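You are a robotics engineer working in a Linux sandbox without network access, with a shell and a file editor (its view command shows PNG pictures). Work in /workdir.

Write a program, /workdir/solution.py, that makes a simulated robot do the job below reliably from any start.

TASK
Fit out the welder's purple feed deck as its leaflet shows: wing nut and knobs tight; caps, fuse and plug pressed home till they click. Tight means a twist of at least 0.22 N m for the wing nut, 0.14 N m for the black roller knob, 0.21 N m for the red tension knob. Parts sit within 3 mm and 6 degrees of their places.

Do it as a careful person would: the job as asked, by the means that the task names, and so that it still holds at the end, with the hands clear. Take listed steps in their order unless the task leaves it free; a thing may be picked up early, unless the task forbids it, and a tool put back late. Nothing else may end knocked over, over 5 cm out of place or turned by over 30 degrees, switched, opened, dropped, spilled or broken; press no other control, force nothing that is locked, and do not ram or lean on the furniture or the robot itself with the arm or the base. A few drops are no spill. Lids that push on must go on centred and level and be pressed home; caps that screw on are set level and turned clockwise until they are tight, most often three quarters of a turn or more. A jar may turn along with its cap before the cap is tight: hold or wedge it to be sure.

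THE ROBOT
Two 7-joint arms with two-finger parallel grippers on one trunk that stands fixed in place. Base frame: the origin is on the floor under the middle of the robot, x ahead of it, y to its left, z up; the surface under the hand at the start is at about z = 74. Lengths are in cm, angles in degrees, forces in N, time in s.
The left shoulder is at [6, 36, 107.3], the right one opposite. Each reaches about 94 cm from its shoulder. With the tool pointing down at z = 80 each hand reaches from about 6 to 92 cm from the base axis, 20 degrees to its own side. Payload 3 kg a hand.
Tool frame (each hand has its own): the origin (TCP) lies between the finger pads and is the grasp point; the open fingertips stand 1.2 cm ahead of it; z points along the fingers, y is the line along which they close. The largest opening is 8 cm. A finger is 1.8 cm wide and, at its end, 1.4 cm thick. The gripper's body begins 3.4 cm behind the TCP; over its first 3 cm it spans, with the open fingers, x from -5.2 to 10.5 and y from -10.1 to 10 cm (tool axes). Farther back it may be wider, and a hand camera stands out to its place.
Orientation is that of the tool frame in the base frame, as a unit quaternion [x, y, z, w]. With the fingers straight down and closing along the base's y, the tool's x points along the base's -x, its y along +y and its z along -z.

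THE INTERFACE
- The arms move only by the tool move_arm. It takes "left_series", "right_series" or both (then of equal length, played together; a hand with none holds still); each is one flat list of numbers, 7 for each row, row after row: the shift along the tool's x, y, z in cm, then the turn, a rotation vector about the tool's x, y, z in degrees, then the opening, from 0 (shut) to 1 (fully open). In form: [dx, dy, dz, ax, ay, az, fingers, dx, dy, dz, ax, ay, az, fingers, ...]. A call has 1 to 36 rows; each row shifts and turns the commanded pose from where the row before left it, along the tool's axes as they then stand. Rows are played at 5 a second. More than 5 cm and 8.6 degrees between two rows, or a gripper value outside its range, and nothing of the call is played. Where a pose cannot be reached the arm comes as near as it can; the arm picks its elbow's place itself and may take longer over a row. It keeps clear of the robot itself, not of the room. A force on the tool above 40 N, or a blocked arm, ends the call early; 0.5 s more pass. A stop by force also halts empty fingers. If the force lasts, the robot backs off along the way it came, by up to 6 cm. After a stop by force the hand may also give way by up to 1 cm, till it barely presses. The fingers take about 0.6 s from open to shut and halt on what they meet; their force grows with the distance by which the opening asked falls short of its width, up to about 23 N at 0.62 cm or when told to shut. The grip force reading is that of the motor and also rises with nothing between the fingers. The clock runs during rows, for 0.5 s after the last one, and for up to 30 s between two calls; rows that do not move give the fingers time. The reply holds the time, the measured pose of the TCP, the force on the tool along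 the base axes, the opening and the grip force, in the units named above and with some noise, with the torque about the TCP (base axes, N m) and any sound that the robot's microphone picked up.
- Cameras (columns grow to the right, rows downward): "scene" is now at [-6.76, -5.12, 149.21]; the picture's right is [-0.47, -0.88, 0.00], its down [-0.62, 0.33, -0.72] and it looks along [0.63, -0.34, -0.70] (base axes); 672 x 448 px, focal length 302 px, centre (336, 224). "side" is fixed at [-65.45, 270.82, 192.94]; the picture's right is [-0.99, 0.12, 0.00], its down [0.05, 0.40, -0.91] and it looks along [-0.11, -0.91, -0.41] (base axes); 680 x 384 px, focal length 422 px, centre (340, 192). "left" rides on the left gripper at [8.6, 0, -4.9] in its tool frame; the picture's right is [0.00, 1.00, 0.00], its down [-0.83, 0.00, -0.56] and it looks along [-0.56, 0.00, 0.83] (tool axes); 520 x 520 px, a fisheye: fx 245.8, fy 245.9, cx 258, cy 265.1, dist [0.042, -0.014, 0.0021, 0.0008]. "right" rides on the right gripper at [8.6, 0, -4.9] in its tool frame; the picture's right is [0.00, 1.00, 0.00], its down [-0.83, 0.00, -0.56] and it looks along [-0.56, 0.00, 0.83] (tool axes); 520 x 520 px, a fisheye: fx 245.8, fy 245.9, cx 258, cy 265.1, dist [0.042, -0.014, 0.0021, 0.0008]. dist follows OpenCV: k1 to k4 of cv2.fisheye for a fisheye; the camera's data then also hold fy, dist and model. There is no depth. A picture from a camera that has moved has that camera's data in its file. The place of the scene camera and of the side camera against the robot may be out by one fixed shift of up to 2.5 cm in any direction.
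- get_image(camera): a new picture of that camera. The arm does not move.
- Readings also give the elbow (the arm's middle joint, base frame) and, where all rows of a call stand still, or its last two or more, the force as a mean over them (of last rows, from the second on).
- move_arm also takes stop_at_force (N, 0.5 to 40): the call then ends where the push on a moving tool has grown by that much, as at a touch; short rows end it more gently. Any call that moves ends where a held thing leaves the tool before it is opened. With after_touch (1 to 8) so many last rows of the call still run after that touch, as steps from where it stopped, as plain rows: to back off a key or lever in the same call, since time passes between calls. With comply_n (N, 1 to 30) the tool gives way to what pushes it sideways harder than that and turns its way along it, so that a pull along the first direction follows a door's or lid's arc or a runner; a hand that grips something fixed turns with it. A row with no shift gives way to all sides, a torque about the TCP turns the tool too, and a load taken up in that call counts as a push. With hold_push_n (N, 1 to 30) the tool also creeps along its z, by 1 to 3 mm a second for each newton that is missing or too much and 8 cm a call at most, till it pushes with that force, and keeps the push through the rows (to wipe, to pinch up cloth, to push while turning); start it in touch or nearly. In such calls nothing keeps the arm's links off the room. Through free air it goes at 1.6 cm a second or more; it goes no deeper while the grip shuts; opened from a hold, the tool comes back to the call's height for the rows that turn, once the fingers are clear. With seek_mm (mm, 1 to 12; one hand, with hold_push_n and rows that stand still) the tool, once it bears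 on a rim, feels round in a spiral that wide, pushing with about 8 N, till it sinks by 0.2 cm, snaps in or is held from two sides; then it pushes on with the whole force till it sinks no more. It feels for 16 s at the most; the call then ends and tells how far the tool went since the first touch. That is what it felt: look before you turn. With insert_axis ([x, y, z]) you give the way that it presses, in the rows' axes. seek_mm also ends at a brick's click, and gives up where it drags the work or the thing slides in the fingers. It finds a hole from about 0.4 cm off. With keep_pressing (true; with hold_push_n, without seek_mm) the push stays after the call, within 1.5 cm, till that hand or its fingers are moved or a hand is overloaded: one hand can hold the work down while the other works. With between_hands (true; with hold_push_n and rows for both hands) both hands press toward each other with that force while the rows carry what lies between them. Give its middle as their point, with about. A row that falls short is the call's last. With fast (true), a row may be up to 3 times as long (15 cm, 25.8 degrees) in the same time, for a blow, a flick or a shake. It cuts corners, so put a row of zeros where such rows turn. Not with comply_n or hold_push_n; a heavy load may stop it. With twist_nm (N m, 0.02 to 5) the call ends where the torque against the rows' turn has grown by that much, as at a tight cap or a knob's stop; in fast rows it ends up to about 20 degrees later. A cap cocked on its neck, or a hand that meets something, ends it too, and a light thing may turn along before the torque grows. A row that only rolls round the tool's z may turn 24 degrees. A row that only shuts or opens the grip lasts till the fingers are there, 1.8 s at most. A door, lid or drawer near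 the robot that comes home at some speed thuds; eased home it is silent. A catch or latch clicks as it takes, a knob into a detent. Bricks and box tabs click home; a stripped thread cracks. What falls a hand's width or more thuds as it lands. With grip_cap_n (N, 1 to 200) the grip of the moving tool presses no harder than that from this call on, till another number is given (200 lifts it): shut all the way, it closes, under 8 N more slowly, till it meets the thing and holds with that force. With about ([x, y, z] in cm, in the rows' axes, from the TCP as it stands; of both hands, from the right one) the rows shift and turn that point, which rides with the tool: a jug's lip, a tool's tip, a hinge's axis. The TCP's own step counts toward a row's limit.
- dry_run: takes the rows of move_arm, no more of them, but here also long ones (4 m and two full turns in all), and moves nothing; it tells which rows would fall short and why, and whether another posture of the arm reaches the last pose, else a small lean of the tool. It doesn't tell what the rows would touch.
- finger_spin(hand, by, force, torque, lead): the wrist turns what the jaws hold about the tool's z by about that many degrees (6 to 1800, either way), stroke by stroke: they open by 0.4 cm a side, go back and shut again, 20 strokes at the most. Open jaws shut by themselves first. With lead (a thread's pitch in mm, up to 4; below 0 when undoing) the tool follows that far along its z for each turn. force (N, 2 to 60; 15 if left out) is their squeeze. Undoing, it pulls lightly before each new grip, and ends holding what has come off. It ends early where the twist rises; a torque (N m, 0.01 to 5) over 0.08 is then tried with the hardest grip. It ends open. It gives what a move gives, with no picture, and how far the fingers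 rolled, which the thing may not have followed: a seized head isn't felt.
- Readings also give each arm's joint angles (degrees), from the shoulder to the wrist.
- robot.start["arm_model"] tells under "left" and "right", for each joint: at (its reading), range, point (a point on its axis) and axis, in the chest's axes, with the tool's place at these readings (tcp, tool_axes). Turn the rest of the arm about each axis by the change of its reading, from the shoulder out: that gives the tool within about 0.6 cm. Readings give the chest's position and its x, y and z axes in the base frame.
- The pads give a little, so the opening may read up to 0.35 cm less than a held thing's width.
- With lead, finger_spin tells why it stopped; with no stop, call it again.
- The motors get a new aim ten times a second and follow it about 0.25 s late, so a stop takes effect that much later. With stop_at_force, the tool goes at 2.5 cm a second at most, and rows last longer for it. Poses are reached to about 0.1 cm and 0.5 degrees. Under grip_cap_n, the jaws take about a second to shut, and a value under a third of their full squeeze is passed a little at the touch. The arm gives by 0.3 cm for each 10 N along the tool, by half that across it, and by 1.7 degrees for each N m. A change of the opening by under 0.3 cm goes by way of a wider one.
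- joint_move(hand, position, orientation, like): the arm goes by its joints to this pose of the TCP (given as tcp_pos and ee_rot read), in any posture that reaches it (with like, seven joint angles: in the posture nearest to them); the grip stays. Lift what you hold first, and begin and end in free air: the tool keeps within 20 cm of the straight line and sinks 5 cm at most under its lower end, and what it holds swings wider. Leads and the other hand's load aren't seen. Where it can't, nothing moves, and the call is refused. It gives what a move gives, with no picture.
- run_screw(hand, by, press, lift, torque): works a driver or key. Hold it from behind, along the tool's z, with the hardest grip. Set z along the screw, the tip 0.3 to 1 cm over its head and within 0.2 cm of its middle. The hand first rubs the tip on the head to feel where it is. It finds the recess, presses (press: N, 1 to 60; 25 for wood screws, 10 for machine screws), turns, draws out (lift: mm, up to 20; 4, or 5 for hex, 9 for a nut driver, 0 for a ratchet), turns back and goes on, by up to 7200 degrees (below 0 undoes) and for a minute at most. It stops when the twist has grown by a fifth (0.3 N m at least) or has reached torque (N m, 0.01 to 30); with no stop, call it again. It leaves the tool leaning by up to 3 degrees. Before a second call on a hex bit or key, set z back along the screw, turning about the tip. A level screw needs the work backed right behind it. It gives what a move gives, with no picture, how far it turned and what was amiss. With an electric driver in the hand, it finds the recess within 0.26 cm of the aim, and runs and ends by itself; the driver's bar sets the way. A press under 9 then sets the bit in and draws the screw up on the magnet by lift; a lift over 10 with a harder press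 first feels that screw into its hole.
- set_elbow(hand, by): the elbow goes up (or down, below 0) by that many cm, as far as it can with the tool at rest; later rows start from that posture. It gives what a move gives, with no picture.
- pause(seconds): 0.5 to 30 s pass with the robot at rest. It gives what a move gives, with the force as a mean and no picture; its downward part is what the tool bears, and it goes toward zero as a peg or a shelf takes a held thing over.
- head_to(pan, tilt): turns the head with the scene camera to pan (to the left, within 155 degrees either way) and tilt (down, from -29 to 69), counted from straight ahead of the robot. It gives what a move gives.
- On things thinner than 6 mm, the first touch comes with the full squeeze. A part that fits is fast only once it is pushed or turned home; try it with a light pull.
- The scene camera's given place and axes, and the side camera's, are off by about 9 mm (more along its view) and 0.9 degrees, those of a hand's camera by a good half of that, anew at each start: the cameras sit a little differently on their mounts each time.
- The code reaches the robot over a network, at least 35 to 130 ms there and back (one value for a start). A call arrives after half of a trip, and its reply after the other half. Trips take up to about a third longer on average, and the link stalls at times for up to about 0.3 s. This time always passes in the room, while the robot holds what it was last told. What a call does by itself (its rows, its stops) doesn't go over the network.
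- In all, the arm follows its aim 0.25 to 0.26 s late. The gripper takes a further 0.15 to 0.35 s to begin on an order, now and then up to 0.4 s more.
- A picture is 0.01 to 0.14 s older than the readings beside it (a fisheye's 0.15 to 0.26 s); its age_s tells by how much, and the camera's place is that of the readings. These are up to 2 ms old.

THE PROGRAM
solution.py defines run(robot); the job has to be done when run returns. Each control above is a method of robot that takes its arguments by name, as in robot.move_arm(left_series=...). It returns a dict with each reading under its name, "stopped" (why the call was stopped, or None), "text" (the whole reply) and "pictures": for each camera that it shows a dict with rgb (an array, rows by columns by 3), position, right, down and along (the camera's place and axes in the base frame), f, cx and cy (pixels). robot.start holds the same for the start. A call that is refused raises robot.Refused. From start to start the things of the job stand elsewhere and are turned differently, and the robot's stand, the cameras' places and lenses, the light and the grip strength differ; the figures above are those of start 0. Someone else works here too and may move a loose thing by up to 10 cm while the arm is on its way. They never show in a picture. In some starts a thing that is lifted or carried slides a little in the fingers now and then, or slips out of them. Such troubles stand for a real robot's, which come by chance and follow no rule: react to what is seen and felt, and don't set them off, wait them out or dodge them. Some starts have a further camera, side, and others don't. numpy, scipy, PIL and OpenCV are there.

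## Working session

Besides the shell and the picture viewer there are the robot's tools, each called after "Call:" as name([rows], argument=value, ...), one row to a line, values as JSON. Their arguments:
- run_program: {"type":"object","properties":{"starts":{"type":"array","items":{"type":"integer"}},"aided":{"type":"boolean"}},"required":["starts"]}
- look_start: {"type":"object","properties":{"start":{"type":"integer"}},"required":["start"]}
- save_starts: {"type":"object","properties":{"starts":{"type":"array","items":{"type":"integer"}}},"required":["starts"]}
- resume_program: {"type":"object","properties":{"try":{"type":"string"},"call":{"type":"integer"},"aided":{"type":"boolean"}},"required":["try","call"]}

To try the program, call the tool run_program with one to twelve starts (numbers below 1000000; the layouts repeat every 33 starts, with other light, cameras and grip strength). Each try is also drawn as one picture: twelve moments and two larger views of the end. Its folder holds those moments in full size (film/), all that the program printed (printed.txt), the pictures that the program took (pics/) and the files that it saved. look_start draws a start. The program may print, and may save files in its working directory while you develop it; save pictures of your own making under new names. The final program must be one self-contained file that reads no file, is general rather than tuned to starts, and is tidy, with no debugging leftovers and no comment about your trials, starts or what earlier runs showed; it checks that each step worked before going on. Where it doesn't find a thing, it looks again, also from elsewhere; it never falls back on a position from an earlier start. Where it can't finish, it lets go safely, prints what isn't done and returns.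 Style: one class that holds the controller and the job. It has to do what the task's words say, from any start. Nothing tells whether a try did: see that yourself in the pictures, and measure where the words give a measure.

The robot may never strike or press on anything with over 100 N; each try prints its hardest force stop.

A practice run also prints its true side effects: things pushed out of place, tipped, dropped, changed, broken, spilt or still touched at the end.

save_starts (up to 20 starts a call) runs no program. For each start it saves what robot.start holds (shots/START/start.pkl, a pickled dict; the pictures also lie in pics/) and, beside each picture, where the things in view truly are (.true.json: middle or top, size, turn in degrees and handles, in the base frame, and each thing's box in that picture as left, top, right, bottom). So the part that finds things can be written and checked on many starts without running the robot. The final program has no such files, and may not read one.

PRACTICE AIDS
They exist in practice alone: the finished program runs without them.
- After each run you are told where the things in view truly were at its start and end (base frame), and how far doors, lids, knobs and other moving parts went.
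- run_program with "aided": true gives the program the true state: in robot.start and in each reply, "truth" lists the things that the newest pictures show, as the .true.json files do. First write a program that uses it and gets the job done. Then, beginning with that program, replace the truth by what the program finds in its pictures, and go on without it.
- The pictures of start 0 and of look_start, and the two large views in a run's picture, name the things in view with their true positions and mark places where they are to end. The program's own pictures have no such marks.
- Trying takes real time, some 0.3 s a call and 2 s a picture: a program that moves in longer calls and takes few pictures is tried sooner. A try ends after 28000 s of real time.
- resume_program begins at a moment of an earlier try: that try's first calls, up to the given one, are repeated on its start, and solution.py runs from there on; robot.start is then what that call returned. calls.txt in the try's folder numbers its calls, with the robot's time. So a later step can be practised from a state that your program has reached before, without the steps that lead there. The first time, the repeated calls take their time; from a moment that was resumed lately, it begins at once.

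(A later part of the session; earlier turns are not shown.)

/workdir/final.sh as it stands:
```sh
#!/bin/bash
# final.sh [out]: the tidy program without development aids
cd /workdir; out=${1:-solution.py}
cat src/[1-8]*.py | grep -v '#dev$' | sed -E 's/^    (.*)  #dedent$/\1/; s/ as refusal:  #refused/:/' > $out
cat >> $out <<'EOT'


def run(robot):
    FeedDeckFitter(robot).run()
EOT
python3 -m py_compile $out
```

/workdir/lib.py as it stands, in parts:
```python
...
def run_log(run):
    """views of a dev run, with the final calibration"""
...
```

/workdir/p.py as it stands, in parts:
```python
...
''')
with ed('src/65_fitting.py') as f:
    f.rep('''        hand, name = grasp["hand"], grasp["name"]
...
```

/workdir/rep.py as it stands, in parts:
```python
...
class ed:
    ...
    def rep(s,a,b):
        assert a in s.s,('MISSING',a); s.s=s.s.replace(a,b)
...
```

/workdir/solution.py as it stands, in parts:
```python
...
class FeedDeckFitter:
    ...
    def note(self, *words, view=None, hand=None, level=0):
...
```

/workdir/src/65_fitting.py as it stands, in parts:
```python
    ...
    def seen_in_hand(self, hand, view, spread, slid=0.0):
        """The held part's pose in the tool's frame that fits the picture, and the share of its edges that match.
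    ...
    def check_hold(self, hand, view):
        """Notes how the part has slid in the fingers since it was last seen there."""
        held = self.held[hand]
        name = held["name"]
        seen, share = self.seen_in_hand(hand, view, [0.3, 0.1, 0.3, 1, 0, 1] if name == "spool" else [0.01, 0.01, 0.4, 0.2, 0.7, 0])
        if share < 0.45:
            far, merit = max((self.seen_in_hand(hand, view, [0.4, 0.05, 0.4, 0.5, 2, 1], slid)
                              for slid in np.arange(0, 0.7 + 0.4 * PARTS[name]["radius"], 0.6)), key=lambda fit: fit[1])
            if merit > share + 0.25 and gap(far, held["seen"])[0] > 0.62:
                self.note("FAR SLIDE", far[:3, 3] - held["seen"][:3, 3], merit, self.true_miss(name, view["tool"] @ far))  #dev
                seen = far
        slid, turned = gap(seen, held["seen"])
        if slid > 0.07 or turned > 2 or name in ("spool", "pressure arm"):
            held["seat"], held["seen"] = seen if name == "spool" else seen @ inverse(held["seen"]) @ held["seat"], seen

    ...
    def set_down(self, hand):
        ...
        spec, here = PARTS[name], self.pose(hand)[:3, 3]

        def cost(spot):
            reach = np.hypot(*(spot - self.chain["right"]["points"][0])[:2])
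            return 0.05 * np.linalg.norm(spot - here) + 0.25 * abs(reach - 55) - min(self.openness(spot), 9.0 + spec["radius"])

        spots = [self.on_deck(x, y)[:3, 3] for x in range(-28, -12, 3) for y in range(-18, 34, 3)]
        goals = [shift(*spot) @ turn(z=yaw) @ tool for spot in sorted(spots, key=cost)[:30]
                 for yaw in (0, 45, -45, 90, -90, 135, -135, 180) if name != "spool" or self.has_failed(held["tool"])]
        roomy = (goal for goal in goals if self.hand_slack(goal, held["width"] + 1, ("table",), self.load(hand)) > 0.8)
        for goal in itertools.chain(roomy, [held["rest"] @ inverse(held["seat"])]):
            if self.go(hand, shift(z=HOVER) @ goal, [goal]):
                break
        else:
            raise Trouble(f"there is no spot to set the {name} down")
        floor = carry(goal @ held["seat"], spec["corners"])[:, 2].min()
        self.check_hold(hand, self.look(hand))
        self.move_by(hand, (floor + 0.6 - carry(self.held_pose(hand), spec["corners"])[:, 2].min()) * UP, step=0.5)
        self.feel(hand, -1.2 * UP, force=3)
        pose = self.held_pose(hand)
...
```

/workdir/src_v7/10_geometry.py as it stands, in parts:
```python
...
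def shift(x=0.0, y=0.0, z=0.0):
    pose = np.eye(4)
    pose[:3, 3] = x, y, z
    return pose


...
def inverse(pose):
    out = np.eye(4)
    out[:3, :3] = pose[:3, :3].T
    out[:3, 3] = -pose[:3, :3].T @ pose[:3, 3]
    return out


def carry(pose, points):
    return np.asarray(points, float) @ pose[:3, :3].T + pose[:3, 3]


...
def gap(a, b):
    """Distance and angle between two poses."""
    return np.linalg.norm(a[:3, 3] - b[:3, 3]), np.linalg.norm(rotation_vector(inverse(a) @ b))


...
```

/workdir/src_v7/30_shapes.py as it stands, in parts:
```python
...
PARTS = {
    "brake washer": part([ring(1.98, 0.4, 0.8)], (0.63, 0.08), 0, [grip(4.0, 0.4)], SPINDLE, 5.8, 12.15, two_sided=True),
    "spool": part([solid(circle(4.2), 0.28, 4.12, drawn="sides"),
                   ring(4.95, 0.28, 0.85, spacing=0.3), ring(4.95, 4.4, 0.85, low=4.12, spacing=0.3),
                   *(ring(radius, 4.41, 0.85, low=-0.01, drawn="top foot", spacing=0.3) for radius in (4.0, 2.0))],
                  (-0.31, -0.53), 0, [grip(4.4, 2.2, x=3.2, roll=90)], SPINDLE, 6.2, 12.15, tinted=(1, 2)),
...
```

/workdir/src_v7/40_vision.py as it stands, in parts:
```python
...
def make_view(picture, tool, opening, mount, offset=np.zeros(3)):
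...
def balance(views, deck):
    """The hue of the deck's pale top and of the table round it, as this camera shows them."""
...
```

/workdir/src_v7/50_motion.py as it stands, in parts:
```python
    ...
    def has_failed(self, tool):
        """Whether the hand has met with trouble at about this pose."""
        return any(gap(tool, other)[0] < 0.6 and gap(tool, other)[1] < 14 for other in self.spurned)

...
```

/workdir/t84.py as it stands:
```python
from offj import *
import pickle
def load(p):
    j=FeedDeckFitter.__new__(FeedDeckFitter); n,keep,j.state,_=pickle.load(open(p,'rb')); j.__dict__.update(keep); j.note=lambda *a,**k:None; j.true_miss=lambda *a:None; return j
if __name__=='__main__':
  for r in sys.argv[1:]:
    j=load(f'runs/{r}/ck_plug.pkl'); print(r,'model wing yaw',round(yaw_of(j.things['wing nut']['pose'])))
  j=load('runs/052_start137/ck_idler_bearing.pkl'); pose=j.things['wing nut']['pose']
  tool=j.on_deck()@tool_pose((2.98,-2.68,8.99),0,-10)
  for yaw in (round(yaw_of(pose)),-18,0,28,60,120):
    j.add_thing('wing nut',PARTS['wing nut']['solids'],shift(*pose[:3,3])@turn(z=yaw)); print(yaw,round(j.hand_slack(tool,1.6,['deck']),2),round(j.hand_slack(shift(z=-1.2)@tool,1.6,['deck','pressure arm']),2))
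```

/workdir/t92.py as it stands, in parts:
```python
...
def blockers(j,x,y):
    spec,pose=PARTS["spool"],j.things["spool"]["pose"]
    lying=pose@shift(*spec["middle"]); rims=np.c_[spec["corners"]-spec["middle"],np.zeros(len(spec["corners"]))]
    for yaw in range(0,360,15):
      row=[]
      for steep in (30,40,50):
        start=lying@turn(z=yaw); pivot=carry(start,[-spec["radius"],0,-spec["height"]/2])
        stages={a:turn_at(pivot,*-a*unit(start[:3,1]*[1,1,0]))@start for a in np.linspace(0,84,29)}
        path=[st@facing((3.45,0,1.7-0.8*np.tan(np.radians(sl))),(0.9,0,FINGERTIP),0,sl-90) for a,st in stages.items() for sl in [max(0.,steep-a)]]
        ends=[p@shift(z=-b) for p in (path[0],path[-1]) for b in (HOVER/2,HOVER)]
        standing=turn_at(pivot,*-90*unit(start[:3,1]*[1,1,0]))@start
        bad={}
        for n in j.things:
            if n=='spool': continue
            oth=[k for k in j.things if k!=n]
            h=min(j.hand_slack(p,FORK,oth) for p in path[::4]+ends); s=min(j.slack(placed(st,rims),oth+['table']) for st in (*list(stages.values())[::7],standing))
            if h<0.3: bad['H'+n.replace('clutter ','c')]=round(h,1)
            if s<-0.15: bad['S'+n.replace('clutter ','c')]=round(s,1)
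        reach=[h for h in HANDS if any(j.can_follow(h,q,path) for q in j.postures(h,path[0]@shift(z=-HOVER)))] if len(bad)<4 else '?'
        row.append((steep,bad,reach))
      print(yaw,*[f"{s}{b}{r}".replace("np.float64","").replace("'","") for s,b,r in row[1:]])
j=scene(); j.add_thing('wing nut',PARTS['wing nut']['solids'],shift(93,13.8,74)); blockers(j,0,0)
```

```bash
cd /workdir; grep -vE "picture|FOUND|calib" runs/057_start151/log.txt | cut -c1-200 | sed 's/array//g;s/np.float64//g' | tail -n +8 | head -130
```

```text
[19] 364.7 mount right [-0.59  0.22  0.03  0.77  0.32 -0.61] [ 69.72 -16.    74.02] 0.05 0.85
[23] 370.6 mount right [-0.59  0.23  0.04  0.78  0.32 -0.62] [ 69.72 -16.    74.02] 0.04 0.84
[26] 374.9 mount right [-0.59  0.23  0.04  0.78  0.33 -0.6 ] [ 69.72 -15.99  74.02] 0.05 0.83
[50] 417.1 mount left [-0.35  0.32  0.6  -0.48 -0.19  0.23] [ 69.71 -15.99  74.  ] 0.05 0.85
[57] 433.8 mount left [-0.4   0.26  0.61 -0.51 -0.25  0.23] [ 69.66 -16.03  74.  ] 0.05 0.85
[60] 438.1 mount left [-0.31  0.32  0.61 -0.43 -0.27  0.23] [ 69.62 -15.95  74.02] 0.05 0.84
[63] 442.5 mount left [-0.32  0.32  0.59 -0.46 -0.24  0.23] [ 69.63 -15.96  74.03] 0.05 0.85
[66] 446.7 mount left [-0.32  0.28  0.58 -0.55 -0.27  0.22] [ 69.62 -15.96  74.04] 0.05 0.84
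[70] 455.6 mount left [-0.33  0.28  0.56 -0.57 -0.25  0.22] [ 69.62 -15.96  74.06] 0.05 0.84
[81] 472.9 leaflet [24.16 72.97] 0.33 0.79
[81] 472.9 leaflet [18.95 -3.56] -2.59 0.76
[81] 472.9 side wall 18.40
[81] 472.9 back wall 20.20
[81] 472.9 cradle [16.32 23.22 -0.02] 158.58 0.14
[81] 472.9 holder 0.86 [ -7.49 -31.02  -0.02]
[81] 472.9 CHECKPOINT begin
[81] 472.9 CHECKPOINT lost spool81
[91] 522.3 SEARCH spool [14.78 26.31  0.98] 19 0.86 (0, (([-0.03, -0.03, -0.05]), 0)) (([14.8 , 26.28, -0.02]), -114.0, 0)
[102] 551.3 refit collar [12.19 19.62 -0.02] moved 0.08 yaw -0.03 share 0.09 miss (([ 0.61, -2.13,  0.02]), 0)
[102] 551.3 CHECKPOINT lost collar102
[112] 574.4 SEARCH collar [12.17 19.63  0.98] 19 0.86 (0, (([-0.06,  0.  ,  0.02]), 0)) (([12.79, 17.48, -0.02]), -177.0, 0)
[120] 591.4 refit wing nut [10.98 26.49 -0.02] moved 0.36 yaw 166.20 share 0.25 miss (([12.32,  3.29, -0.38]), 117)
[120] 591.4 CHECKPOINT lost wing nut120
[126] 599.1 SEARCH wing nut [10.96 26.5   0.98] 19 0.85 (116, (([-0.11,  0.03,  0.07]), 117)) (([23.31, 29.77, -0.82]), 110.0, 117)
[138] 621.2 SEARCH wing nut [23.38 29.76  0.71] 13 0.69 (116, (([-0.07, -0.01,  0.07]), 117)) (([23.31, 29.77, -0.82]), 110.0, 117)
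[138] 621.2 DRAG spool left 0.00 [-3.86  1.04  0.  ] False [ -3.11 -11.59   0.  ] -105.00
[142] 634.3 refit spool [14.81 26.29  0.03] moved 0.02 yaw -0.00 share 0.78 miss (([-0.01, -0.02, -0.05]), 0)
[146] 641.6 touched -0.24 | at [16.18 25.97  5.83] yaw -104.88 F [-0.8  1.   0.8] T [ 0.    0.01 -0.04] w 0.00 24.10 stopped in row 8 (left hand): the force on the tool changed by as much as was asked
[147] 646.0 dragged -0.30 | at [12.68 26.89  5.77] yaw -104.97 F [ 3.5 -0.7 14.5] T [0.02 0.15 0.01] w 0.00 24.00 None 
[149] 648.5 CHECKPOINT lost spool149
[158] 665.0 SEARCH spool [11.28 27.27  0.98] 19 0.89 (0, (([-0.03,  0.03, -0.06]), 0)) (([11.1 , 27.38, -0.02]), -111.0, 0)
[170] 694.9 refit collar [12.87 17.47 -0.02] moved 0.01 yaw 0.05 share 0.94 miss (([-0.07,  0.01,  0.02]), 0)
[170] 694.9 DRAG spool left 0.00 [-2.12  2.12  0.  ] False [ 0. -0.  0.] 135.00
[178] 716.0 refit spool [11.1  27.36  0.05] moved 0.03 yaw -0.00 share 0.86 miss (([-0.  ,  0.02, -0.06]), 0)
[184] 724.9 touched -0.25 | at [11.34 27.19  5.57] yaw 134.87 F [-1.1  0.9  2.1] T [-0.02 -0.03 -0.01] w 0.00 24.00 None 
[185] 728.7 dragged -0.25 | at [ 9.48 29.02  5.57] yaw 134.82 F [ 2.5 -3.4 14.1] T [0.01 0.04 0.02] w 0.00 24.20 None 
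[187] 731.3 CHECKPOINT lost spool187
[195] 745.7 SEARCH spool [ 9.24 29.24  0.98] 19 0.88 (0, (([-0.04, -0.02, -0.02]), 0)) (([ 9.4 , 29.09, -0.02]), -113.0, 0)
[195] 745.7 DRAG spool left 0.00 [ 1.5 -2.6  0. ] False [ 0. -0.  0.] -60.00
[200] 762.9 refit spool [ 9.46 29.08  0.  ] moved 0.04 yaw 143.97 share 0.72 miss (([-0.05,  0.02, -0.02]), 0)
[204] 770.5 touched -0.20 | at [ 9.33 29.31  5.58] yaw -60.10 F [0.5 0.3 0.1] T [-0.05  0.03  0.  ] w 0.00 24.50 stopped in row 8 (left hand): the force on the tool changed by as much as was asked; th
[205] 774.2 dragged -0.20 | at [10.92 26.9   5.58] yaw -60.16 F [-3.7  3.5 14.8] T [ 0.1   0.15 -0.01] w 0.00 23.90 None 
[207] 776.7 CHECKPOINT lost spool207
[215] 790.0 SEARCH spool [11.04 26.65  0.98] 19 0.87 (0, (([-0.04,  0.02, -0.05]), 0)) (([10.8 , 26.98, -0.02]), -112.0, 0)
[228] 821.2 refit collar [12.85 17.46 -0.02] moved 0.02 yaw 0.05 share 0.90 miss (([-0.06,  0.02,  0.02]), 0)
[228] 821.2 TIP UP left [ 34.6  -19.84   0.  ] -120.07
[235] 835.9 refit spool [10.82 26.93  0.03] moved 0.05 yaw -0.01 share 0.90 miss (([-0.02,  0.06, -0.05]), 0)
[240] 851.3 CHECKPOINT lost spool240
[248] 862.8 SEARCH spool [10.8  26.94  0.98] 19 0.89 (0, (([ 0.01, -0.06, -0.06]), 0)) (([12.51, 30.38, -0.02]), -109.0, 0)
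[258] 885.0 refit wing nut [22.37 29.4   1.23] moved 0.03 yaw 109.63 share 0.62 miss (([-0.07,  0.01,  0.07]), 117)
[258] 885.0 DRAG spool left 0.00 [-1.5 -2.6  0. ] False [ 0. -0.  0.] -120.00
[262] 901.8 refit spool [12.49 30.41  0.04] moved 0.03 yaw 0.05 share 0.74 miss (([ 0.01, -0.03, -0.06]), 0)
[265] 908.6 touched -0.23 | at [12.62 30.71  5.58] yaw -120.16 F [-0.7  0.1  1. ] T [0.03 0.03 0.02] w 0.02 23.50 stopped in row 8 (left hand): the force on the tool changed by as much as was asked; t
[266] 912.3 dragged -0.23 | at [11.36 28.22  5.58] yaw -120.10 F [-0.4  2.9 20.4] T [ 0.02  0.22 -0.19] w 0.02 23.80 None 
[268] 914.9 CHECKPOINT lost spool268
[276] 926.5 SEARCH spool [11.18 27.97  0.98] 19 0.90 (0, (([ 0.  , -0.05, -0.05]), 0)) (([11.4 , 28.18, -0.02]), -108.0, 0)
[289] 957.9 refit collar [12.86 17.49 -0.02] moved 0.03 yaw 0.05 share 0.86 miss (([-0.07, -0.  ,  0.02]), 0)
[289] 957.9 DRAG spool left 0.00 [-2.9   0.78  0.  ] False [ 0. -0.  0.] 165.00
[296] 977.3 refit spool [11.36 28.24  0.03] moved 0.05 yaw 0.00 share 0.81 miss (([ 0.05, -0.05, -0.05]), 0)
[299] 984.0 touched -0.24 | at [11.72 28.12  5.56] yaw 165.30 F [-0.6  0.3  0.1] T [0.03 0.01 0.03] w 0.02 23.30 stopped in row 8 (left hand): the force on the tool changed by as much as was asked; th
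[300] 987.7 dragged -0.22 | at [ 9.14 28.8   5.58] yaw 165.30 F [ 5.2  0.1 14.8] T [ 0.04  0.07 -0.03] w 0.02 23.90 None 
[302] 990.2 CHECKPOINT lost spool302
[310] 1003.9 SEARCH spool [ 8.82 28.89  0.98] 19 0.88 (0, (([-0.01, -0.05, -0.03]), 0)) (([ 9.5 , 28.69, -0.02]), -107.0, 0)
[323] 1035.7 refit collar [12.85 17.47 -0.02] moved 0.02 yaw 0.05 share 0.87 miss (([-0.06,  0.02,  0.02]), 0)
[323] 1035.7 DRAG spool left 0.00 [ 1.5 -2.6  0. ] True [  6.   -10.39   0.  ] -60.00
[329] 1050.7 refit spool [ 9.56 28.69  0.01] moved 0.07 yaw 144.03 share 0.73 miss (([-0.06,  0.  , -0.03]), 0)
[331] 1056.2 touched -0.17 | at [ 6.47 34.38  1.43] yaw -59.99 F [-0.2  0.5  0.4] T [-0.01  0.01  0.03] w 0.02 24.10 stopped in row 6 (left hand): the force on the tool changed by as much as was asked
[333] 1059.8 dragged 0.10 | at [ 8.01 31.75  1.7 ] yaw -59.99 F [-0.3 -0.4  1.1] T [-0.01 -0.02  0.03] w 0.02 23.90 None 
[335] 1062.3 CHECKPOINT lost spool335
[344] 1077.1 SEARCH spool [11.02 26.15  0.98] 19 0.91 (0, (([-0.01, -0.07, -0.07]), 0)) (([10.5 , 26.48, -0.02]), -110.0, 0)
[357] 1108.0 refit collar [12.87 17.46 -0.02] moved 0.02 yaw 0.05 share 0.84 miss (([-0.08,  0.02,  0.02]), 0)
[357] 1108.0 DRAG spool left 0.00 [-1.5  2.6  0. ] False [ 0. -0.  0.] -150.00
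[364] 1128.3 refit spool [10.52 26.53  0.06] moved 0.03 yaw 0.00 share 0.80 miss (([-0.02, -0.04, -0.07]), 0)
[367] 1135.2 touched -0.26 | at [10.7  26.25  5.57] yaw -149.98 F [-0.5  1.2  0.1] T [ 0.01 -0.01 -0.01] w 0.02 23.50 stopped in row 8 (left hand): the force on the tool changed by as much as was aske
[368] 1138.9 dragged -0.26 | at [ 9.37 28.62  5.57] yaw -149.98 F [ 0.9 -4.3 13.3] T [-0.06  0.12  0.06] w 0.02 23.40 None 
[370] 1141.4 TROUBLE the spool cannot be brought upright
[370] 1141.4 CHECKPOINT lost spool370
[378] 1153.7 SEARCH spool [ 9.19 28.89  0.98] 19 0.86 (0, (([-0.05, -0.07, -0.01]), 0)) (([ 9.4 , 28.49, -0.02]), -111.0, 0)
[390] 1183.6 refit collar [12.85 17.48 -0.02] moved 0.03 yaw 0.05 share 0.88 miss (([-0.06,  0.01,  0.02]), 0)
[390] 1183.6 DRAG spool left 0.00 [ 0.78 -2.9   0.  ] False [ 0. -0.  0.] -75.00
[396] 1203.3 refit spool [ 9.47 28.5  -0.  ] moved 0.06 yaw 5.04 share 0.71 miss (([-0.06, -0.01, -0.01]), 0)
[400] 1210.9 touched -0.19 | at [ 9.4  28.78  5.58] yaw -74.73 F [-0.4 -0.2  0.7] T [ 0.01  0.02 -0.01] w 0.02 24.20 stopped in row 8 (left hand): the force on the tool changed by as much as was asked
[401] 1214.0 dragged -0.20 | at [ 9.86 27.69  5.57] yaw -74.79 F [-0.8 -1.2  1.6] T [0.   0.03 0.03] w 0.01 0.40 stopped in row 13 (left hand): the force on the tool passed its limit at 40 N (the read
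[403] 1216.5 CHECKPOINT lost spool403
[410] 1226.3 SEARCH spool [ 9.91 27.41  0.98] 19 0.89 (0, (([-0.06, -0.02, -0.02]), 0)) (([ 9.8 , 27.79, -0.02]), -112.0, 0)
[422] 1256.6 refit collar [12.86 17.47 -0.02] moved 0.01 yaw 0.05 share 0.86 miss (([-0.06,  0.01,  0.02]), 0)
[422] 1256.6 TIP UP left [ 35.73 -18.18   0.  ] -117.11
[429] 1271.2 refit spool [ 9.82 27.77  0.  ] moved 0.06 yaw -72.07 share 0.90 miss (([-0.01,  0.02, -0.02]), 0)
[433] 1285.8 CHECKPOINT lost spool433
[441] 1297.3 SEARCH spool [ 9.79 27.78  0.98] 19 0.87 (73, (([-0.02, -0.06, -0.07]), 73)) (([12.91, 34.48, -0.02]), -119.0, 73)
[441] 1297.3 TAKE spool left lean 0 yaw -29.39 opening 6.19 turns True
[446] 1310.8 refit spool [13.98 36.36  6.  ] moved 0.03 yaw -123.15 share 0.87 miss (([-0.04, -0.04, -0.07]), 73)
[452] 1320.2 gentle | at [12.41 33.69  8.93] yaw -29.18 F [-0.2  -0.06  0.13] T [ 0.07 -0.01  0.  ] w 5.11 9.20 stopped in row 3 (left hand): the held thing left the tool; the commanded pose is now th
[453] 1322.3 gentle | at [12.41 33.68  8.95] yaw -29.18 F [-0.02 -0.19  0.43] T [ 0.14 -0.07 -0.01] w 5.11 2.40 None 
[454] 1323.5 gentle | at [12.42 33.72  9.01] yaw -29.18 F [-0.32  0.18  2.15] T [ 0.28 -0.12  0.02] w 5.05 29.30 None 
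[455] 1324.6 shut [-0.01  0.    0.02] | at [12.42 33.72  9.01] yaw -29.18 F [-0.4   0.32  2.75] T [ 0.24 -0.08 -0.01] w 5.05 29.10 None 
[457] 1325.4 hold spool moved [ 0.05  0.03 -0.03] [-0.  0. -0.] share 0.19 true-held (([0.43, 0.89, 0.09]), 73)
[462] 1336.4 seating 3.90 -1.08
[464] 1337.1 hold spool moved [0.17 0.06 0.09] [-0.26  0.   -0.21] share 0.45 true-held (([-0.03, -0.77,  0.05]), 180)
[464] 1337.1 deck seen off [0.03 0.04] -0.09 0.86
[470] 1343.4 hold spool moved [-0.04 -0.03  0.1 ] [ 0.36 -0.    0.73] share 0.47 true-held (([ 0.09, -0.72,  0.07]), 180)
[470] 1343.4 deck seen off [0.02 0.03] -0.10 0.86
[480] 1353.8 over ((0.13), (0.0), 0) [ 0.01 -0.12  7.25] | at [ 0.76 12.12 15.67] yaw -0.16 F [ 0.9  1.2 -5.2] T [ 0.21 -0.03  0.01] w 4.39 30.70 None 
[481] 1355.6 down True height 6.91 of 5.95 | at [ 0.75 12.12 15.34] yaw -0.33 F [ 1.3 -0.3 -3.7] T [0.14 0.   0.01] w 4.39 30.60 stopped in row 6 (left hand): the force on the tool changed by as much 
[491] 1364.0 over ((0.06500000000000002), (0.11258330249197702), 0) [ 0.14 -0.08  7.18] | at [ 0.73 12.24 15.61] yaw -0.65 F [-1.   0.4 -5.4] T [0.24 0.   0.  ] w 4.39 30.30 None 
[492] 1366.3 down True height 6.37 of 5.95 | at [ 0.71 12.26 14.8 ] yaw -0.16 F [ 0.5  0.  -5.1] T [0.22 0.01 0.04] w 4.39 30.80 stopped in row 9 (left hand): the force on the tool changed by as much 
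[502] 1373.8 over ((-0.06499999999999997), (0.11258330249197704), 0) [0.14 0.11 7.29] | at [ 0.54 12.25 15.71] yaw -0.97 F [-0.1 -0.6 -4.4] T [ 0.24 -0.02  0.  ] w 4.39 30.90 None 
[503] 1377.0 down True height 5.99 of 5.95 | at [ 0.63 12.24 14.42] yaw -0.98 F [-0.5  0.2 -2.4] T [ 0.15  0.01 -0.02] w 4.39 30.80 stopped in row 13 (left hand): the force on the tool changed by as m
[506] 1379.5 over ((-0.13), (1.5920408388915593e-17), 0) [-0.02  0.14  7.25] | at [ 0.53 12.09 15.66] yaw -0.32 F [ 0.3  0.5 -5.9] T [ 0.22  0.02 -0.03] w 4.39 30.60 None 
[507] 1381.4 down True height 6.92 of 5.95 | at [ 0.56 12.16 15.35] yaw -0.33 F [-0.5 -1.  -2.5] T [ 0.11 -0.04  0.03] w 4.39 30.60 stopped in row 6 (left hand): the force on the tool changed by as mu
[517] 1388.9 over ((-0.06500000000000006), (-0.112583302491977), 0) [-0.17  0.11  7.22] | at [ 0.56 11.94 15.64] yaw -0.97 F [-0.8 -0.1 -5.7] T [ 0.2  -0.02 -0.05] w 4.39 30.40 Non
[518] 1390.7 down True height 6.92 of 5.95 | at [ 0.59 11.97 15.35] yaw -0.98 F [ 1.1 -0.1 -3.5] T [ 0.13  0.03 -0.01] w 4.39 30.50 stopped in row 6 (left hand): the force on the tool changed by as mu
[523] 1394.5 over ((0.06500000000000002), (-0.11258330249197702), 0) [-0.13 -0.08  7.2 ] | at [ 0.73 11.97 15.63] yaw -0.49 F [ 0.2  0.1 -4.6] T [ 0.23 -0.03 -0.01] w 4.39 30.60 No
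[524] 1396.3 down True height 6.90 of 5.95 | at [ 0.73 11.98 15.33] yaw -0.65 F [-0.2 -1.3 -2.9] T [ 0.11 -0.01  0.06] w 4.39 30.60 stopped in row 6 (left hand): the force on the tool changed by as mu
[528] 1398.7 hold spool moved [-0.07 -0.07  0.03] [ 0.07 -0.    0.95] share 0.46 true-held (([ 0.1 , -0.61,  0.02]), 179)
[528] 1398.7 deck seen off [0.02 0.06] -0.10 0.87
[540] 1409.5 over ((0.18384776310850237), (0.18384776310850234), 0) [ 0.16 -0.13  7.18] | at [ 0.75 12.28 15.56] yaw 0.16 F [-1.1 -0.1 -5.2] T [ 0.19 -0.01  0.03] w 4.39 30.60 None
[541] 1412.6 down True height 6.07 of 5.95 | at [ 0.8  12.31 14.44] yaw 0.16 F [ 1.2 -0.2 -3. ] T [ 0.17 -0.05  0.02] w 4.39 30.50 stopped in row 13 (left hand): the force on the tool changed by as mu
[551] 1420.5 over ((0.06729295172665539), (0.25114071483515776), 0) [ 0.24 -0.17  7.3 ] | at [ 0.76 12.38 15.64] yaw 0.65 F [ 0.5 -0.5 -4.5] T [0.29 0.01 0.01] w 4.39 30.30 None 
[552] 1423.7 down True height 6.05 of 5.95 | at [ 0.69 12.39 14.42] yaw 0.65 F [ 0.   0.3 -2.6] T [ 0.15  0.01 -0.02] w 4.39 30.70 stopped in row 13 (left hand): the force on the tool changed by as mu
[562] 1431.4 over ((-0.06729295172665536), (0.25114071483515776), 0) [0.27 0.07 7.19] | at [ 0.55 12.4  15.55] yaw 0.32 F [-0.8  0.8 -5.1] T [0.25 0.   0.02] w 4.39 30.50 None 
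[563] 1434.6 down True height 6.09 of 5.95 | at [ 0.54 12.34 14.46] yaw 0.32 F [ 1.4 -0.4 -3.3] T [ 0.05 -0.02  0.03] w 4.39 30.60 stopped in row 13 (left hand): the force on the tool changed by as mu
[570] 1440.2 over ((-0.18384776310850234), (0.18384776310850237), 0) [0.15 0.16 7.27] | at [ 0.45 12.29 15.62] yaw 0.65 F [-0.5  0.6 -5.8] T [0.2  0.01 0.03] w 4.39 30.10 None 
[571] 1443.4 down True height 6.09 of 5.95 | at [ 0.41 12.3  14.46] yaw 0.49 F [-0.2 -0.8 -2.6] T [ 0.14 -0.02  0.  ] w 4.39 30.80 stopped in row 13 (left hand): the force on the tool changed by as mu
[577] 1448.2 over ((-0.25114071483515776), (0.06729295172665546), 0) [0.06 0.26 7.28] | at [ 0.36 12.18 15.66] yaw 0.16 F [-0.5  0.1 -4.2] T [ 0.23 -0.01 -0.02] w 4.39 30.90 None 
[578] 1451.4 down True height 6.10 of 5.95 | at [ 0.35 12.28 14.47] yaw 0.16 F [ 1.9  0.4 -4. ] T [ 0.19 -0.08 -0.01] w 4.39 30.30 stopped in row 13 (left hand): the force on the tool changed by as mu
[583] 1455.5 over ((-0.25114071483515776), (-0.0672929517266554), 0) [-0.08  0.27  7.28] | at [ 0.36 12.05 15.64] yaw 0.32 F [-0.4 -0.7 -4.9] T [0.24 0.   0.01] w 4.39 30.50 None 
[584] 1457.3 down True height 6.99 of 5.95 | at [ 0.39 12.02 15.36] yaw 0.16 F [ 0.6  1.1 -2.9] T [ 0.14 -0.05 -0.01] w 4.39 31.20 stopped in row 6 (left hand): the force on the tool changed by as muc
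[592] 1463.3 over ((-0.18384776310850245), (-0.18384776310850226), 0) [-0.19  0.23  7.28] | at [ 0.41 11.94 15.64] yaw 0.32 F [-0.5  0.  -4.4] T [0.25 0.   0.  ] w 4.39 30.50 None 
[593] 1465.1 down True height 6.98 of 5.95 | at [ 0.51 11.9  15.35] yaw 0.32 F [-0.4 -0.7 -3.5] T [ 0.14 -0.01  0.02] w 4.39 30.60 stopped in row 6 (left hand): the force on the tool changed by as muc
```

View /workdir/runs/057_start151/film.png

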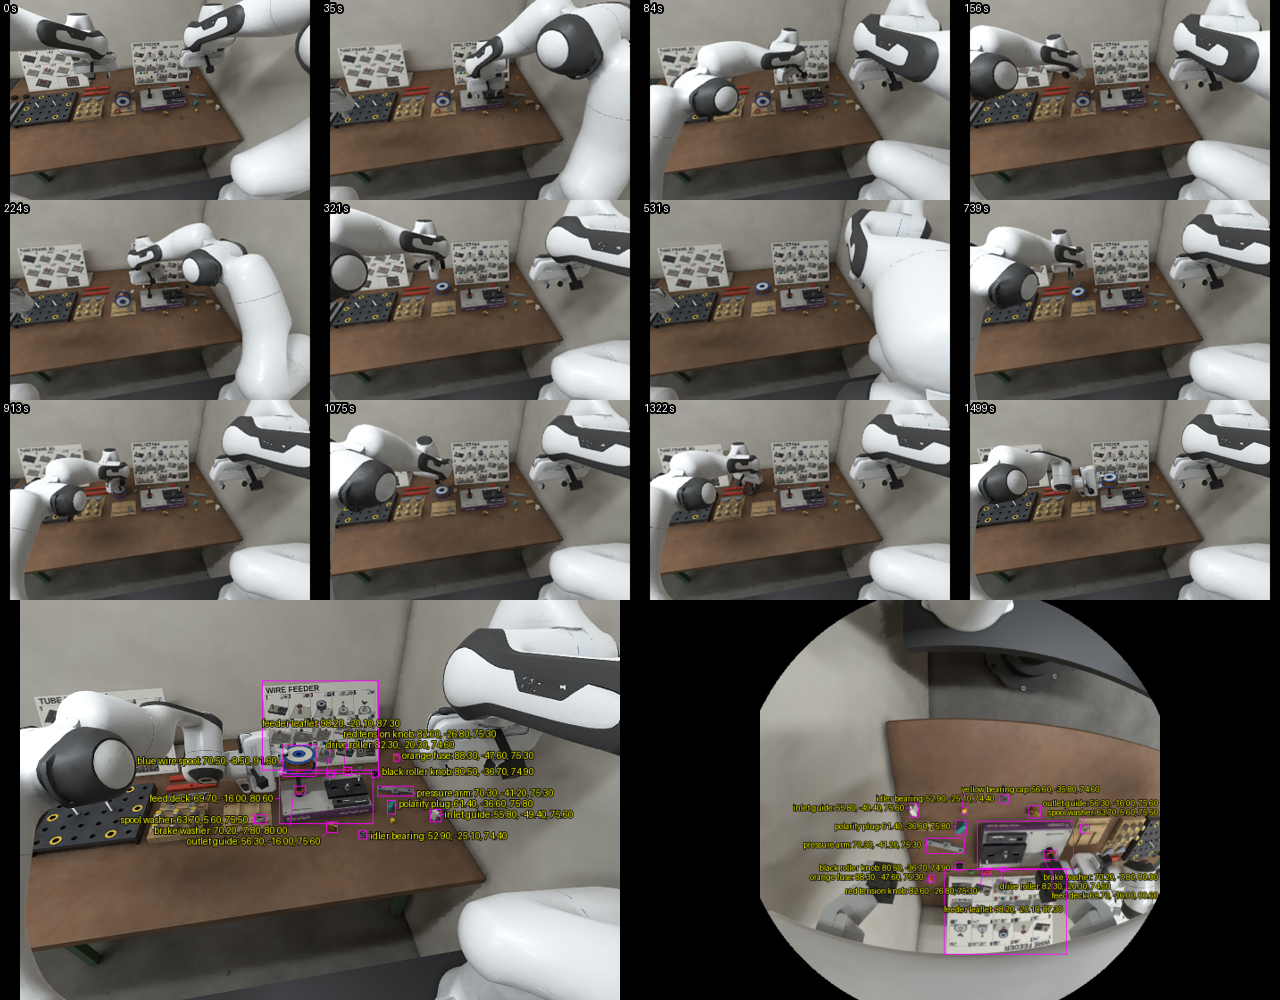

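```bash
cd /workdir; grep -h "hold spool moved" runs/0[345]*/log.txt | grep -v "^\[4[5-9][0-9]\] 13" | awk '{for(i=1;i<=NF;i++) if($i=="share") print substr($(i+1),1,3)}' | sort | uniq -c | tr '\n' ';'; echo; grep -n "def look(" -A24 src/55_looking.py; cat > t94.py <<'E'
from t84 import *
import json,time
from PIL import Image
r='runs/057_start151'
L=pickle.load(open(r+'/log.pkl','rb'))
sh=[(i,s) for i,s in enumerate(L['shots']) if s['held']]
print(len(L['shots']),[(i,round(s['time'])) for i,s in sh])
print(len(glob.glob(r+'/pics/*.png')),sorted(glob.glob(r+'/pics/*.png'),key=lambda f:int(f.split('/')[-1].split('_')[0]))[-8:])
E
python3 t94.py; grep -n "def .*view\|def shots\|def survey_of" -A8 lib.py | head -50
```

```text
      2 0.2;      1 0.3;     10 0.4;     32 0.5;     73 0.6;     59 0.7;      2 0.8;
4:    def look(self, hand):
5-        self.play(hand, [], rest=1)
6-        picture = self.robot.get_image(camera=hand)["pictures"][hand]
7-        view = make_view(picture, self.pose(hand), self.width(hand), self.mount[hand], self.offset[hand])
8-        view["balance"] = self.balance[hand]
9-        self.note(view=view, hand=hand)  #dev
10-        return view
11-
12-    def vague(self):
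13-        """The things whose true shapes are not known."""
14-        return [name for name in self.things if name.startswith(("unseen", "clutter"))]
15-
16-    def covers(self, point, but=(), reach=25.0):
17-        """The things near a point, which may hide it."""
18-        but = (*but, "table", "side wall", "back wall", *self.vague())
19-        return [(thing["solids"], thing["pose"]) for name, thing in self.things.items()
20-                if name not in but and np.linalg.norm(np.clip(point, thing["low"], thing["high"]) - point) < reach]
21-
22-    def look_at(self, hand, point, distance, steep=90.0, unlike=()):
23-        """A picture of a point, as nearly as may be that steep; None if the hand finds no place for one.
24-        It keeps away from the places of the pictures in unlike."""
25-        seen_at = CAMERA + distance * unit([-0.2, 0, 1])
26-        covers = [([piece for piece in solids if clearance([piece], pose, point[None])[0] > 0.3], pose)
27-                  for solids, pose in self.covers(point)]
28-        options = []
85 [(81, 1325), (82, 1337), (83, 1343), (84, 1399)]
86 ['runs/057_start151/pics/689_left.png', 'runs/057_start151/pics/697_left.png', 'runs/057_start151/pics/701_left.png', 'runs/057_start151/pics/706_left.png', 'runs/057_start151/pics/718_left.png', 'runs/057_start151/pics/725_left.png', 'runs/057_start151/pics/731_left.png', 'runs/057_start151/pics/790_left.png']
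50:def survey_of(run):
51-    V,L=run_log(run); S=list(itertools.takewhile(lambda v:v['held'] is None and 'spool' not in v['things'],V))
52-    truth={NAMES[k]:t for k,t in truth_of(int(run.split('start')[1])).items() if k in NAMES}
53-    return S,S[-1]['things']['deck'],[(LEAFLET,p) for n,p in L['things'].items() if 'leaflet' in n],truth,V
```

```bash
cd /workdir; grep -n "def run_log" -A16 lib.py; cat > t94.py <<'E'
from t84 import *
import json,time
from PIL import Image
r='runs/057_start151'
L=pickle.load(open(r+'/log.pkl','rb'))
j=load(r+'/ck_lost_spool433.pkl')
for i,n in ((81,718),(82,725),(83,731),(84,790)):
    s=L['shots'][i]; pic=json.load(open(f'{r}/pics/{n}_left.json')); pic['rgb']=np.array(Image.open(f'{r}/pics/{n}_left.png').convert('RGB'))
    nominal=shift(*j.offset['left'])@s['nominal']
    v=make_view(pic,s['tool'],s['opening'],j.mount['left'],j.offset['left']); v['balance']=j.balance['left']
    j.held['left']=dict(s['held']); t=s['truth']['blue wire spool']
    out=[]
    for slid in (0,0.6,1.2,1.8):
        seen,share=j.seen_in_hand('left',v,[0.4,0.05,0.4,0.5,2,1] if slid else [0.3,0.1,0.3,1,0,1],slid)
        out.append((slid,round(share,2),np.round(np.array(t['centre'])-carry(v['tool']@seen,PARTS['spool']['middle']),2),round(gap(seen,s['held']['seen'])[0],2)))
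    print(i,*out)
E
python3 t94.py | sed 's/array//g;s/np.float64//g'
```

```text
39:def run_log(run):
40-    """views of a dev run, with the final calibration"""
41-    d=(glob.glob(f'/workdir/data/{run}')+glob.glob(f'/workdir/runs/{run}'))[0]; L=pickle.load(open(d+'/log.pkl','rb')); V=[]
42-    files={h:sorted(glob.glob(f'{d}/pics/*_{h}.png')) for h in HANDS}; pos={f:np.array(json.load(open(f[:-3]+'json'))['position']) for h in HANDS for f in files[h]}
43-    for s in L['shots']:
44-        f=next((f for f in files[s['hand']] if np.linalg.norm(pos[f]-s['nominal'][:3,3])<.02),None)
45-        if f is None: continue
46-        files[s['hand']]=files[s['hand']][files[s['hand']].index(f)+1:]
47-        v=loadv(f,L['mount'][s['hand']],s['opening'],s['tool']); v['camera']=shift(*L.get('offset',{}).get(s['hand'],np.zeros(3)))@v['camera']; v.update(things=s.get('things'),truth=s.get('truth'),hand=s['hand'],balance=L['balance'][s['hand']],time=s['time'],held=s['held'],opening=s['opening']); V.append(v)
48-    return V,L
49-exec(open('/workdir/exp/dev.py').read().split("\n\n\n",1)[1].split("class Spy")[0])
50-def survey_of(run):
51-    V,L=run_log(run); S=list(itertools.takewhile(lambda v:v['held'] is None and 'spool' not in v['things'],V))
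52-    truth={NAMES[k]:t for k,t in truth_of(int(run.split('start')[1])).items() if k in NAMES}
53-    return S,S[-1]['things']['deck'],[(LEAFLET,p) for n,p in L['things'].items() if 'leaflet' in n],truth,V
81 (0, (0.18), ([0.43, 0.89, 0.09]), (0.0)) (0.6, (0.26), ([0.43, 0.89, 0.09]), (0.0)) (1.2, (0.23), ([0.43, 0.89, 0.09]), (0.0)) (1.8, (0.26), ([0.43, 0.89, 0.09]), (0.0))
82 (0, (0.45), ([ 0.13, -0.67,  0.11]), (0.2)) (0.6, (0.66), ([-0.05,  0.01, -0.03]), (0.78)) (1.2, (0.68), ([-0.04,  0.02, -0.03]), (0.79)) (1.8, (0.46), ([-0.31,  1.03,  0.01]), (1.83))
83 (0, (0.47), ([ 0.08, -0.63,  0.03]), (0.12)) (0.6, (0.63), ([-0.07, -0.02, -0.05]), (0.73)) (1.2, (0.53), ([-0.28,  0.24, -0.01]), (1.08)) (1.8, (0.31), ([ 0.09, -0.72,  0.07]), (0.0))
84 (0, (0.46), ([ 0.07, -0.59, -0.05]), (0.1)) (0.6, (0.63), ([-0.08, -0.02, -0.05]), (0.61)) (1.2, (0.54), ([-0.3 ,  0.28, -0.03]), (1.01)) (1.8, (0.28), ([ 0.1 , -0.61,  0.02]), (0.0))
```

```bash
cd /workdir; python3 - <<'E'
from rep import *
with ed('src/65_fitting.py') as f:
    f.rep('''        if share < 0.45:
            far, merit''','''        doubt, gain, least = (0.6, 0.12, 0.3) if name == "spool" else (0.45, 0.25, 0.62)
        if share < doubt:
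            far, merit''')
    f.rep('if merit > share + 0.25 and gap(far, held["seen"])[0] > 0.62:','if merit > share + gain and gap(far, held["seen"])[0] > least:')
    f.rep('''                 for yaw in (0, 45, -45, 90, -90, 135, -135, 180) if name != "spool" or self.has_failed(held["tool"])]
''','''                 for yaw in (0, 45, -45, 90, -90, 135, -135, 180)]
''')
    f.rep('''        for goal in itertools.chain(roomy, [held["rest"] @ inverse(held["seat"])]):
''','''        back = [held["rest"] @ inverse(held["seat"])]
        for goal in itertools.chain(*(back, roomy) if name == "spool" and not self.has_failed(held["tool"]) else (roomy, back)):
''')
E
cat > t95.py <<'E'
from t84 import *
import time
t0=time.time(); j=load('runs/057_start151/ck_lost_spool433.pkl'); n=0
for d in sorted(glob.glob('runs/0[45]*/log.pkl'),reverse=True):
    run=d.split('/')[1]
    if time.time()-t0>100: break
    try: V,L=run_log(run)
    except Exception as e: continue
    out=[]
    for v in [v for v in V if v['held'] and v['held']['name']=='spool' and abs(v['tool'][2,2])<0.5 and (v['truth'] or {}).get('blue wire spool')][:2]:
        h=v['hand']; notes=[]; j.note=lambda *a,**k:notes.append(a); j.held[h]=dict(v['held']); j.check_hold(h,v); n+=1
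        miss=np.linalg.norm(np.array(v['truth']['blue wire spool']['centre'])-carry(v['tool']@j.held[h]['seat'],PARTS['spool']['middle']))
        out.append(f"{notes[0][6]:.2f}/{miss:.2f}"+("FAR" if any(a[0]=='FAR SLIDE' for a in notes) else ""))
    if out: print(run,*out,end=' | ')
print(n)
E
python3 t95.py
```

```text
057_start151 0.45/0.05FAR 0.47/0.09FAR | 049_start31 0.63/0.12 | 048_start14 0.64/0.04 | 047_start26 0.60/0.10 | 046_start9 0.45/0.17 | 046_start5 0.60/0.09 | 046_start23 0.46/0.05FAR 0.48/0.04FAR | 046_start20 0.63/0.07 | 046_start2 0.53/0.12 | 046_start1 0.67/0.10 | 045_start0 0.60/0.10 | 044_start7 0.67/0.10 | 043_start28 0.62/0.08 | 042_start12 0.65/0.28 0.59/0.09 | 041_start135 0.52/0.11 | 041_start132 0.66/0.07 | 041_start131 0.70/0.13 | 041_start130 0.56/0.14 0.56/0.15 | 041_start129 0.67/0.04 | 041_start128 0.58/0.08 | 041_start127 0.54/0.07 | 041_start126 0.66/0.06 | 041_start125 0.66/0.05 | 041_start124 0.59/0.08 | 041_start104 0.63/0.06 | 041_start100 0.57/0.08 0.60/0.16 | 040_start123 0.58/0.09 | 040_start122 0.63/0.10 | 040_start121 0.57/0.07 | 040_start120 0.61/0.10 | 040_start119 0.48/0.18 | 040_start118 0.60/0.14 0.58/0.11 | 040_start117 0.63/0.09 | 040_start116 0.44/0.25 | 040_start115 0.60/0.07 | 040_start114 0.60/0.09 | 040_start113 0.61/0.09 | 040_start112 0.58/0.10 | 44
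```

```bash
cd /workdir; ./final.sh; grep -c "#dev\|self.note(\|self.tell\|spy\|checkpoint\|truth" solution.py; diff v/final_c.py solution.py; cp solution.py v/final_d.py; python3 - <<'E'
import ast,builtins,re
s=open('/workdir/solution.py').read(); t=ast.parse(s)
cls=[n for n in t.body if isinstance(n,ast.ClassDef) and n.name=='FeedDeckFitter'][0]
meth={n.name for n in cls.body if isinstance(n,ast.FunctionDef)}
attrs=set(re.findall(r'self\.(\w+)',s)); init=set(re.findall(r'self\.(\w+) = ',s))
print('undefined',attrs-meth-init,'unused',meth-attrs-{'__init__','run'})
E
```

```text
0
1604a1605,1614
>     def check_neighbours(self, name):
>         """Looks whether the loose parts round a fallen one are still where they were, and seeks those that are not."""
>         middle = carry(self.things[name]["pose"], PARTS[name]["middle"])
>         for other in [other for other in PARTS if other in self.things and other not in (name, *self.mounted)]:
>             spot = carry(self.things[other]["pose"], PARTS[other]["middle"])
>             views = self.look_round(spot, 16, 2) if np.linalg.norm(spot - middle) < PARTS[name]["radius"] + 7 else []
>             if views and self.refit(other, views) < 0.45:
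>                 self.lose(other)
>                 self.search(other)
> 
1822a1833,1840
>     def shut(self, hand, gently):
>         """Shuts the fingers; gently where they meet the part askew, so that it turns and is not flicked away."""
>         if gently:
>             self.set_fingers(hand, 0.0, grip_cap_n=4)
>             self.play(hand, [], rest=8)
>             self.set_fingers(hand, 0.0, grip_cap_n=200)
>         self.set_fingers(hand, 0.0)
> 
1836c1854
<         self.set_fingers(hand, 0.0)
---
>         self.shut(hand, gently=grasp["turns"])
1865c1883,1884
<         if share < 0.45:
---
>         doubt, gain, least = (0.6, 0.12, 0.3) if name == "spool" else (0.45, 0.25, 0.62)
>         if share < doubt:
1868c1887
<             if merit > share + 0.25 and gap(far, held["seen"])[0] > 0.62:
---
>             if merit > share + gain and gap(far, held["seen"])[0] > least:
1910c1929
<                  for yaw in (0, 45, -45, 90, -90, 135, -135, 180) if name != "spool" or self.has_failed(held["tool"])]
---
>                  for yaw in (0, 45, -45, 90, -90, 135, -135, 180)]
1912c1931,1932
<         for goal in itertools.chain(roomy, [held["rest"] @ inverse(held["seat"])]):
---
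>         back = [held["rest"] @ inverse(held["seat"])]
>         for goal in itertools.chain(*(back, roomy) if name == "spool" and not self.has_failed(held["tool"]) else (roomy, back)):
2263a2284,2285
>                 if name == "spool" and off_upright(PARTS[name], self.things[name]["pose"]) > 25:
>                     self.check_neighbours(name)
undefined set() unused set()
```

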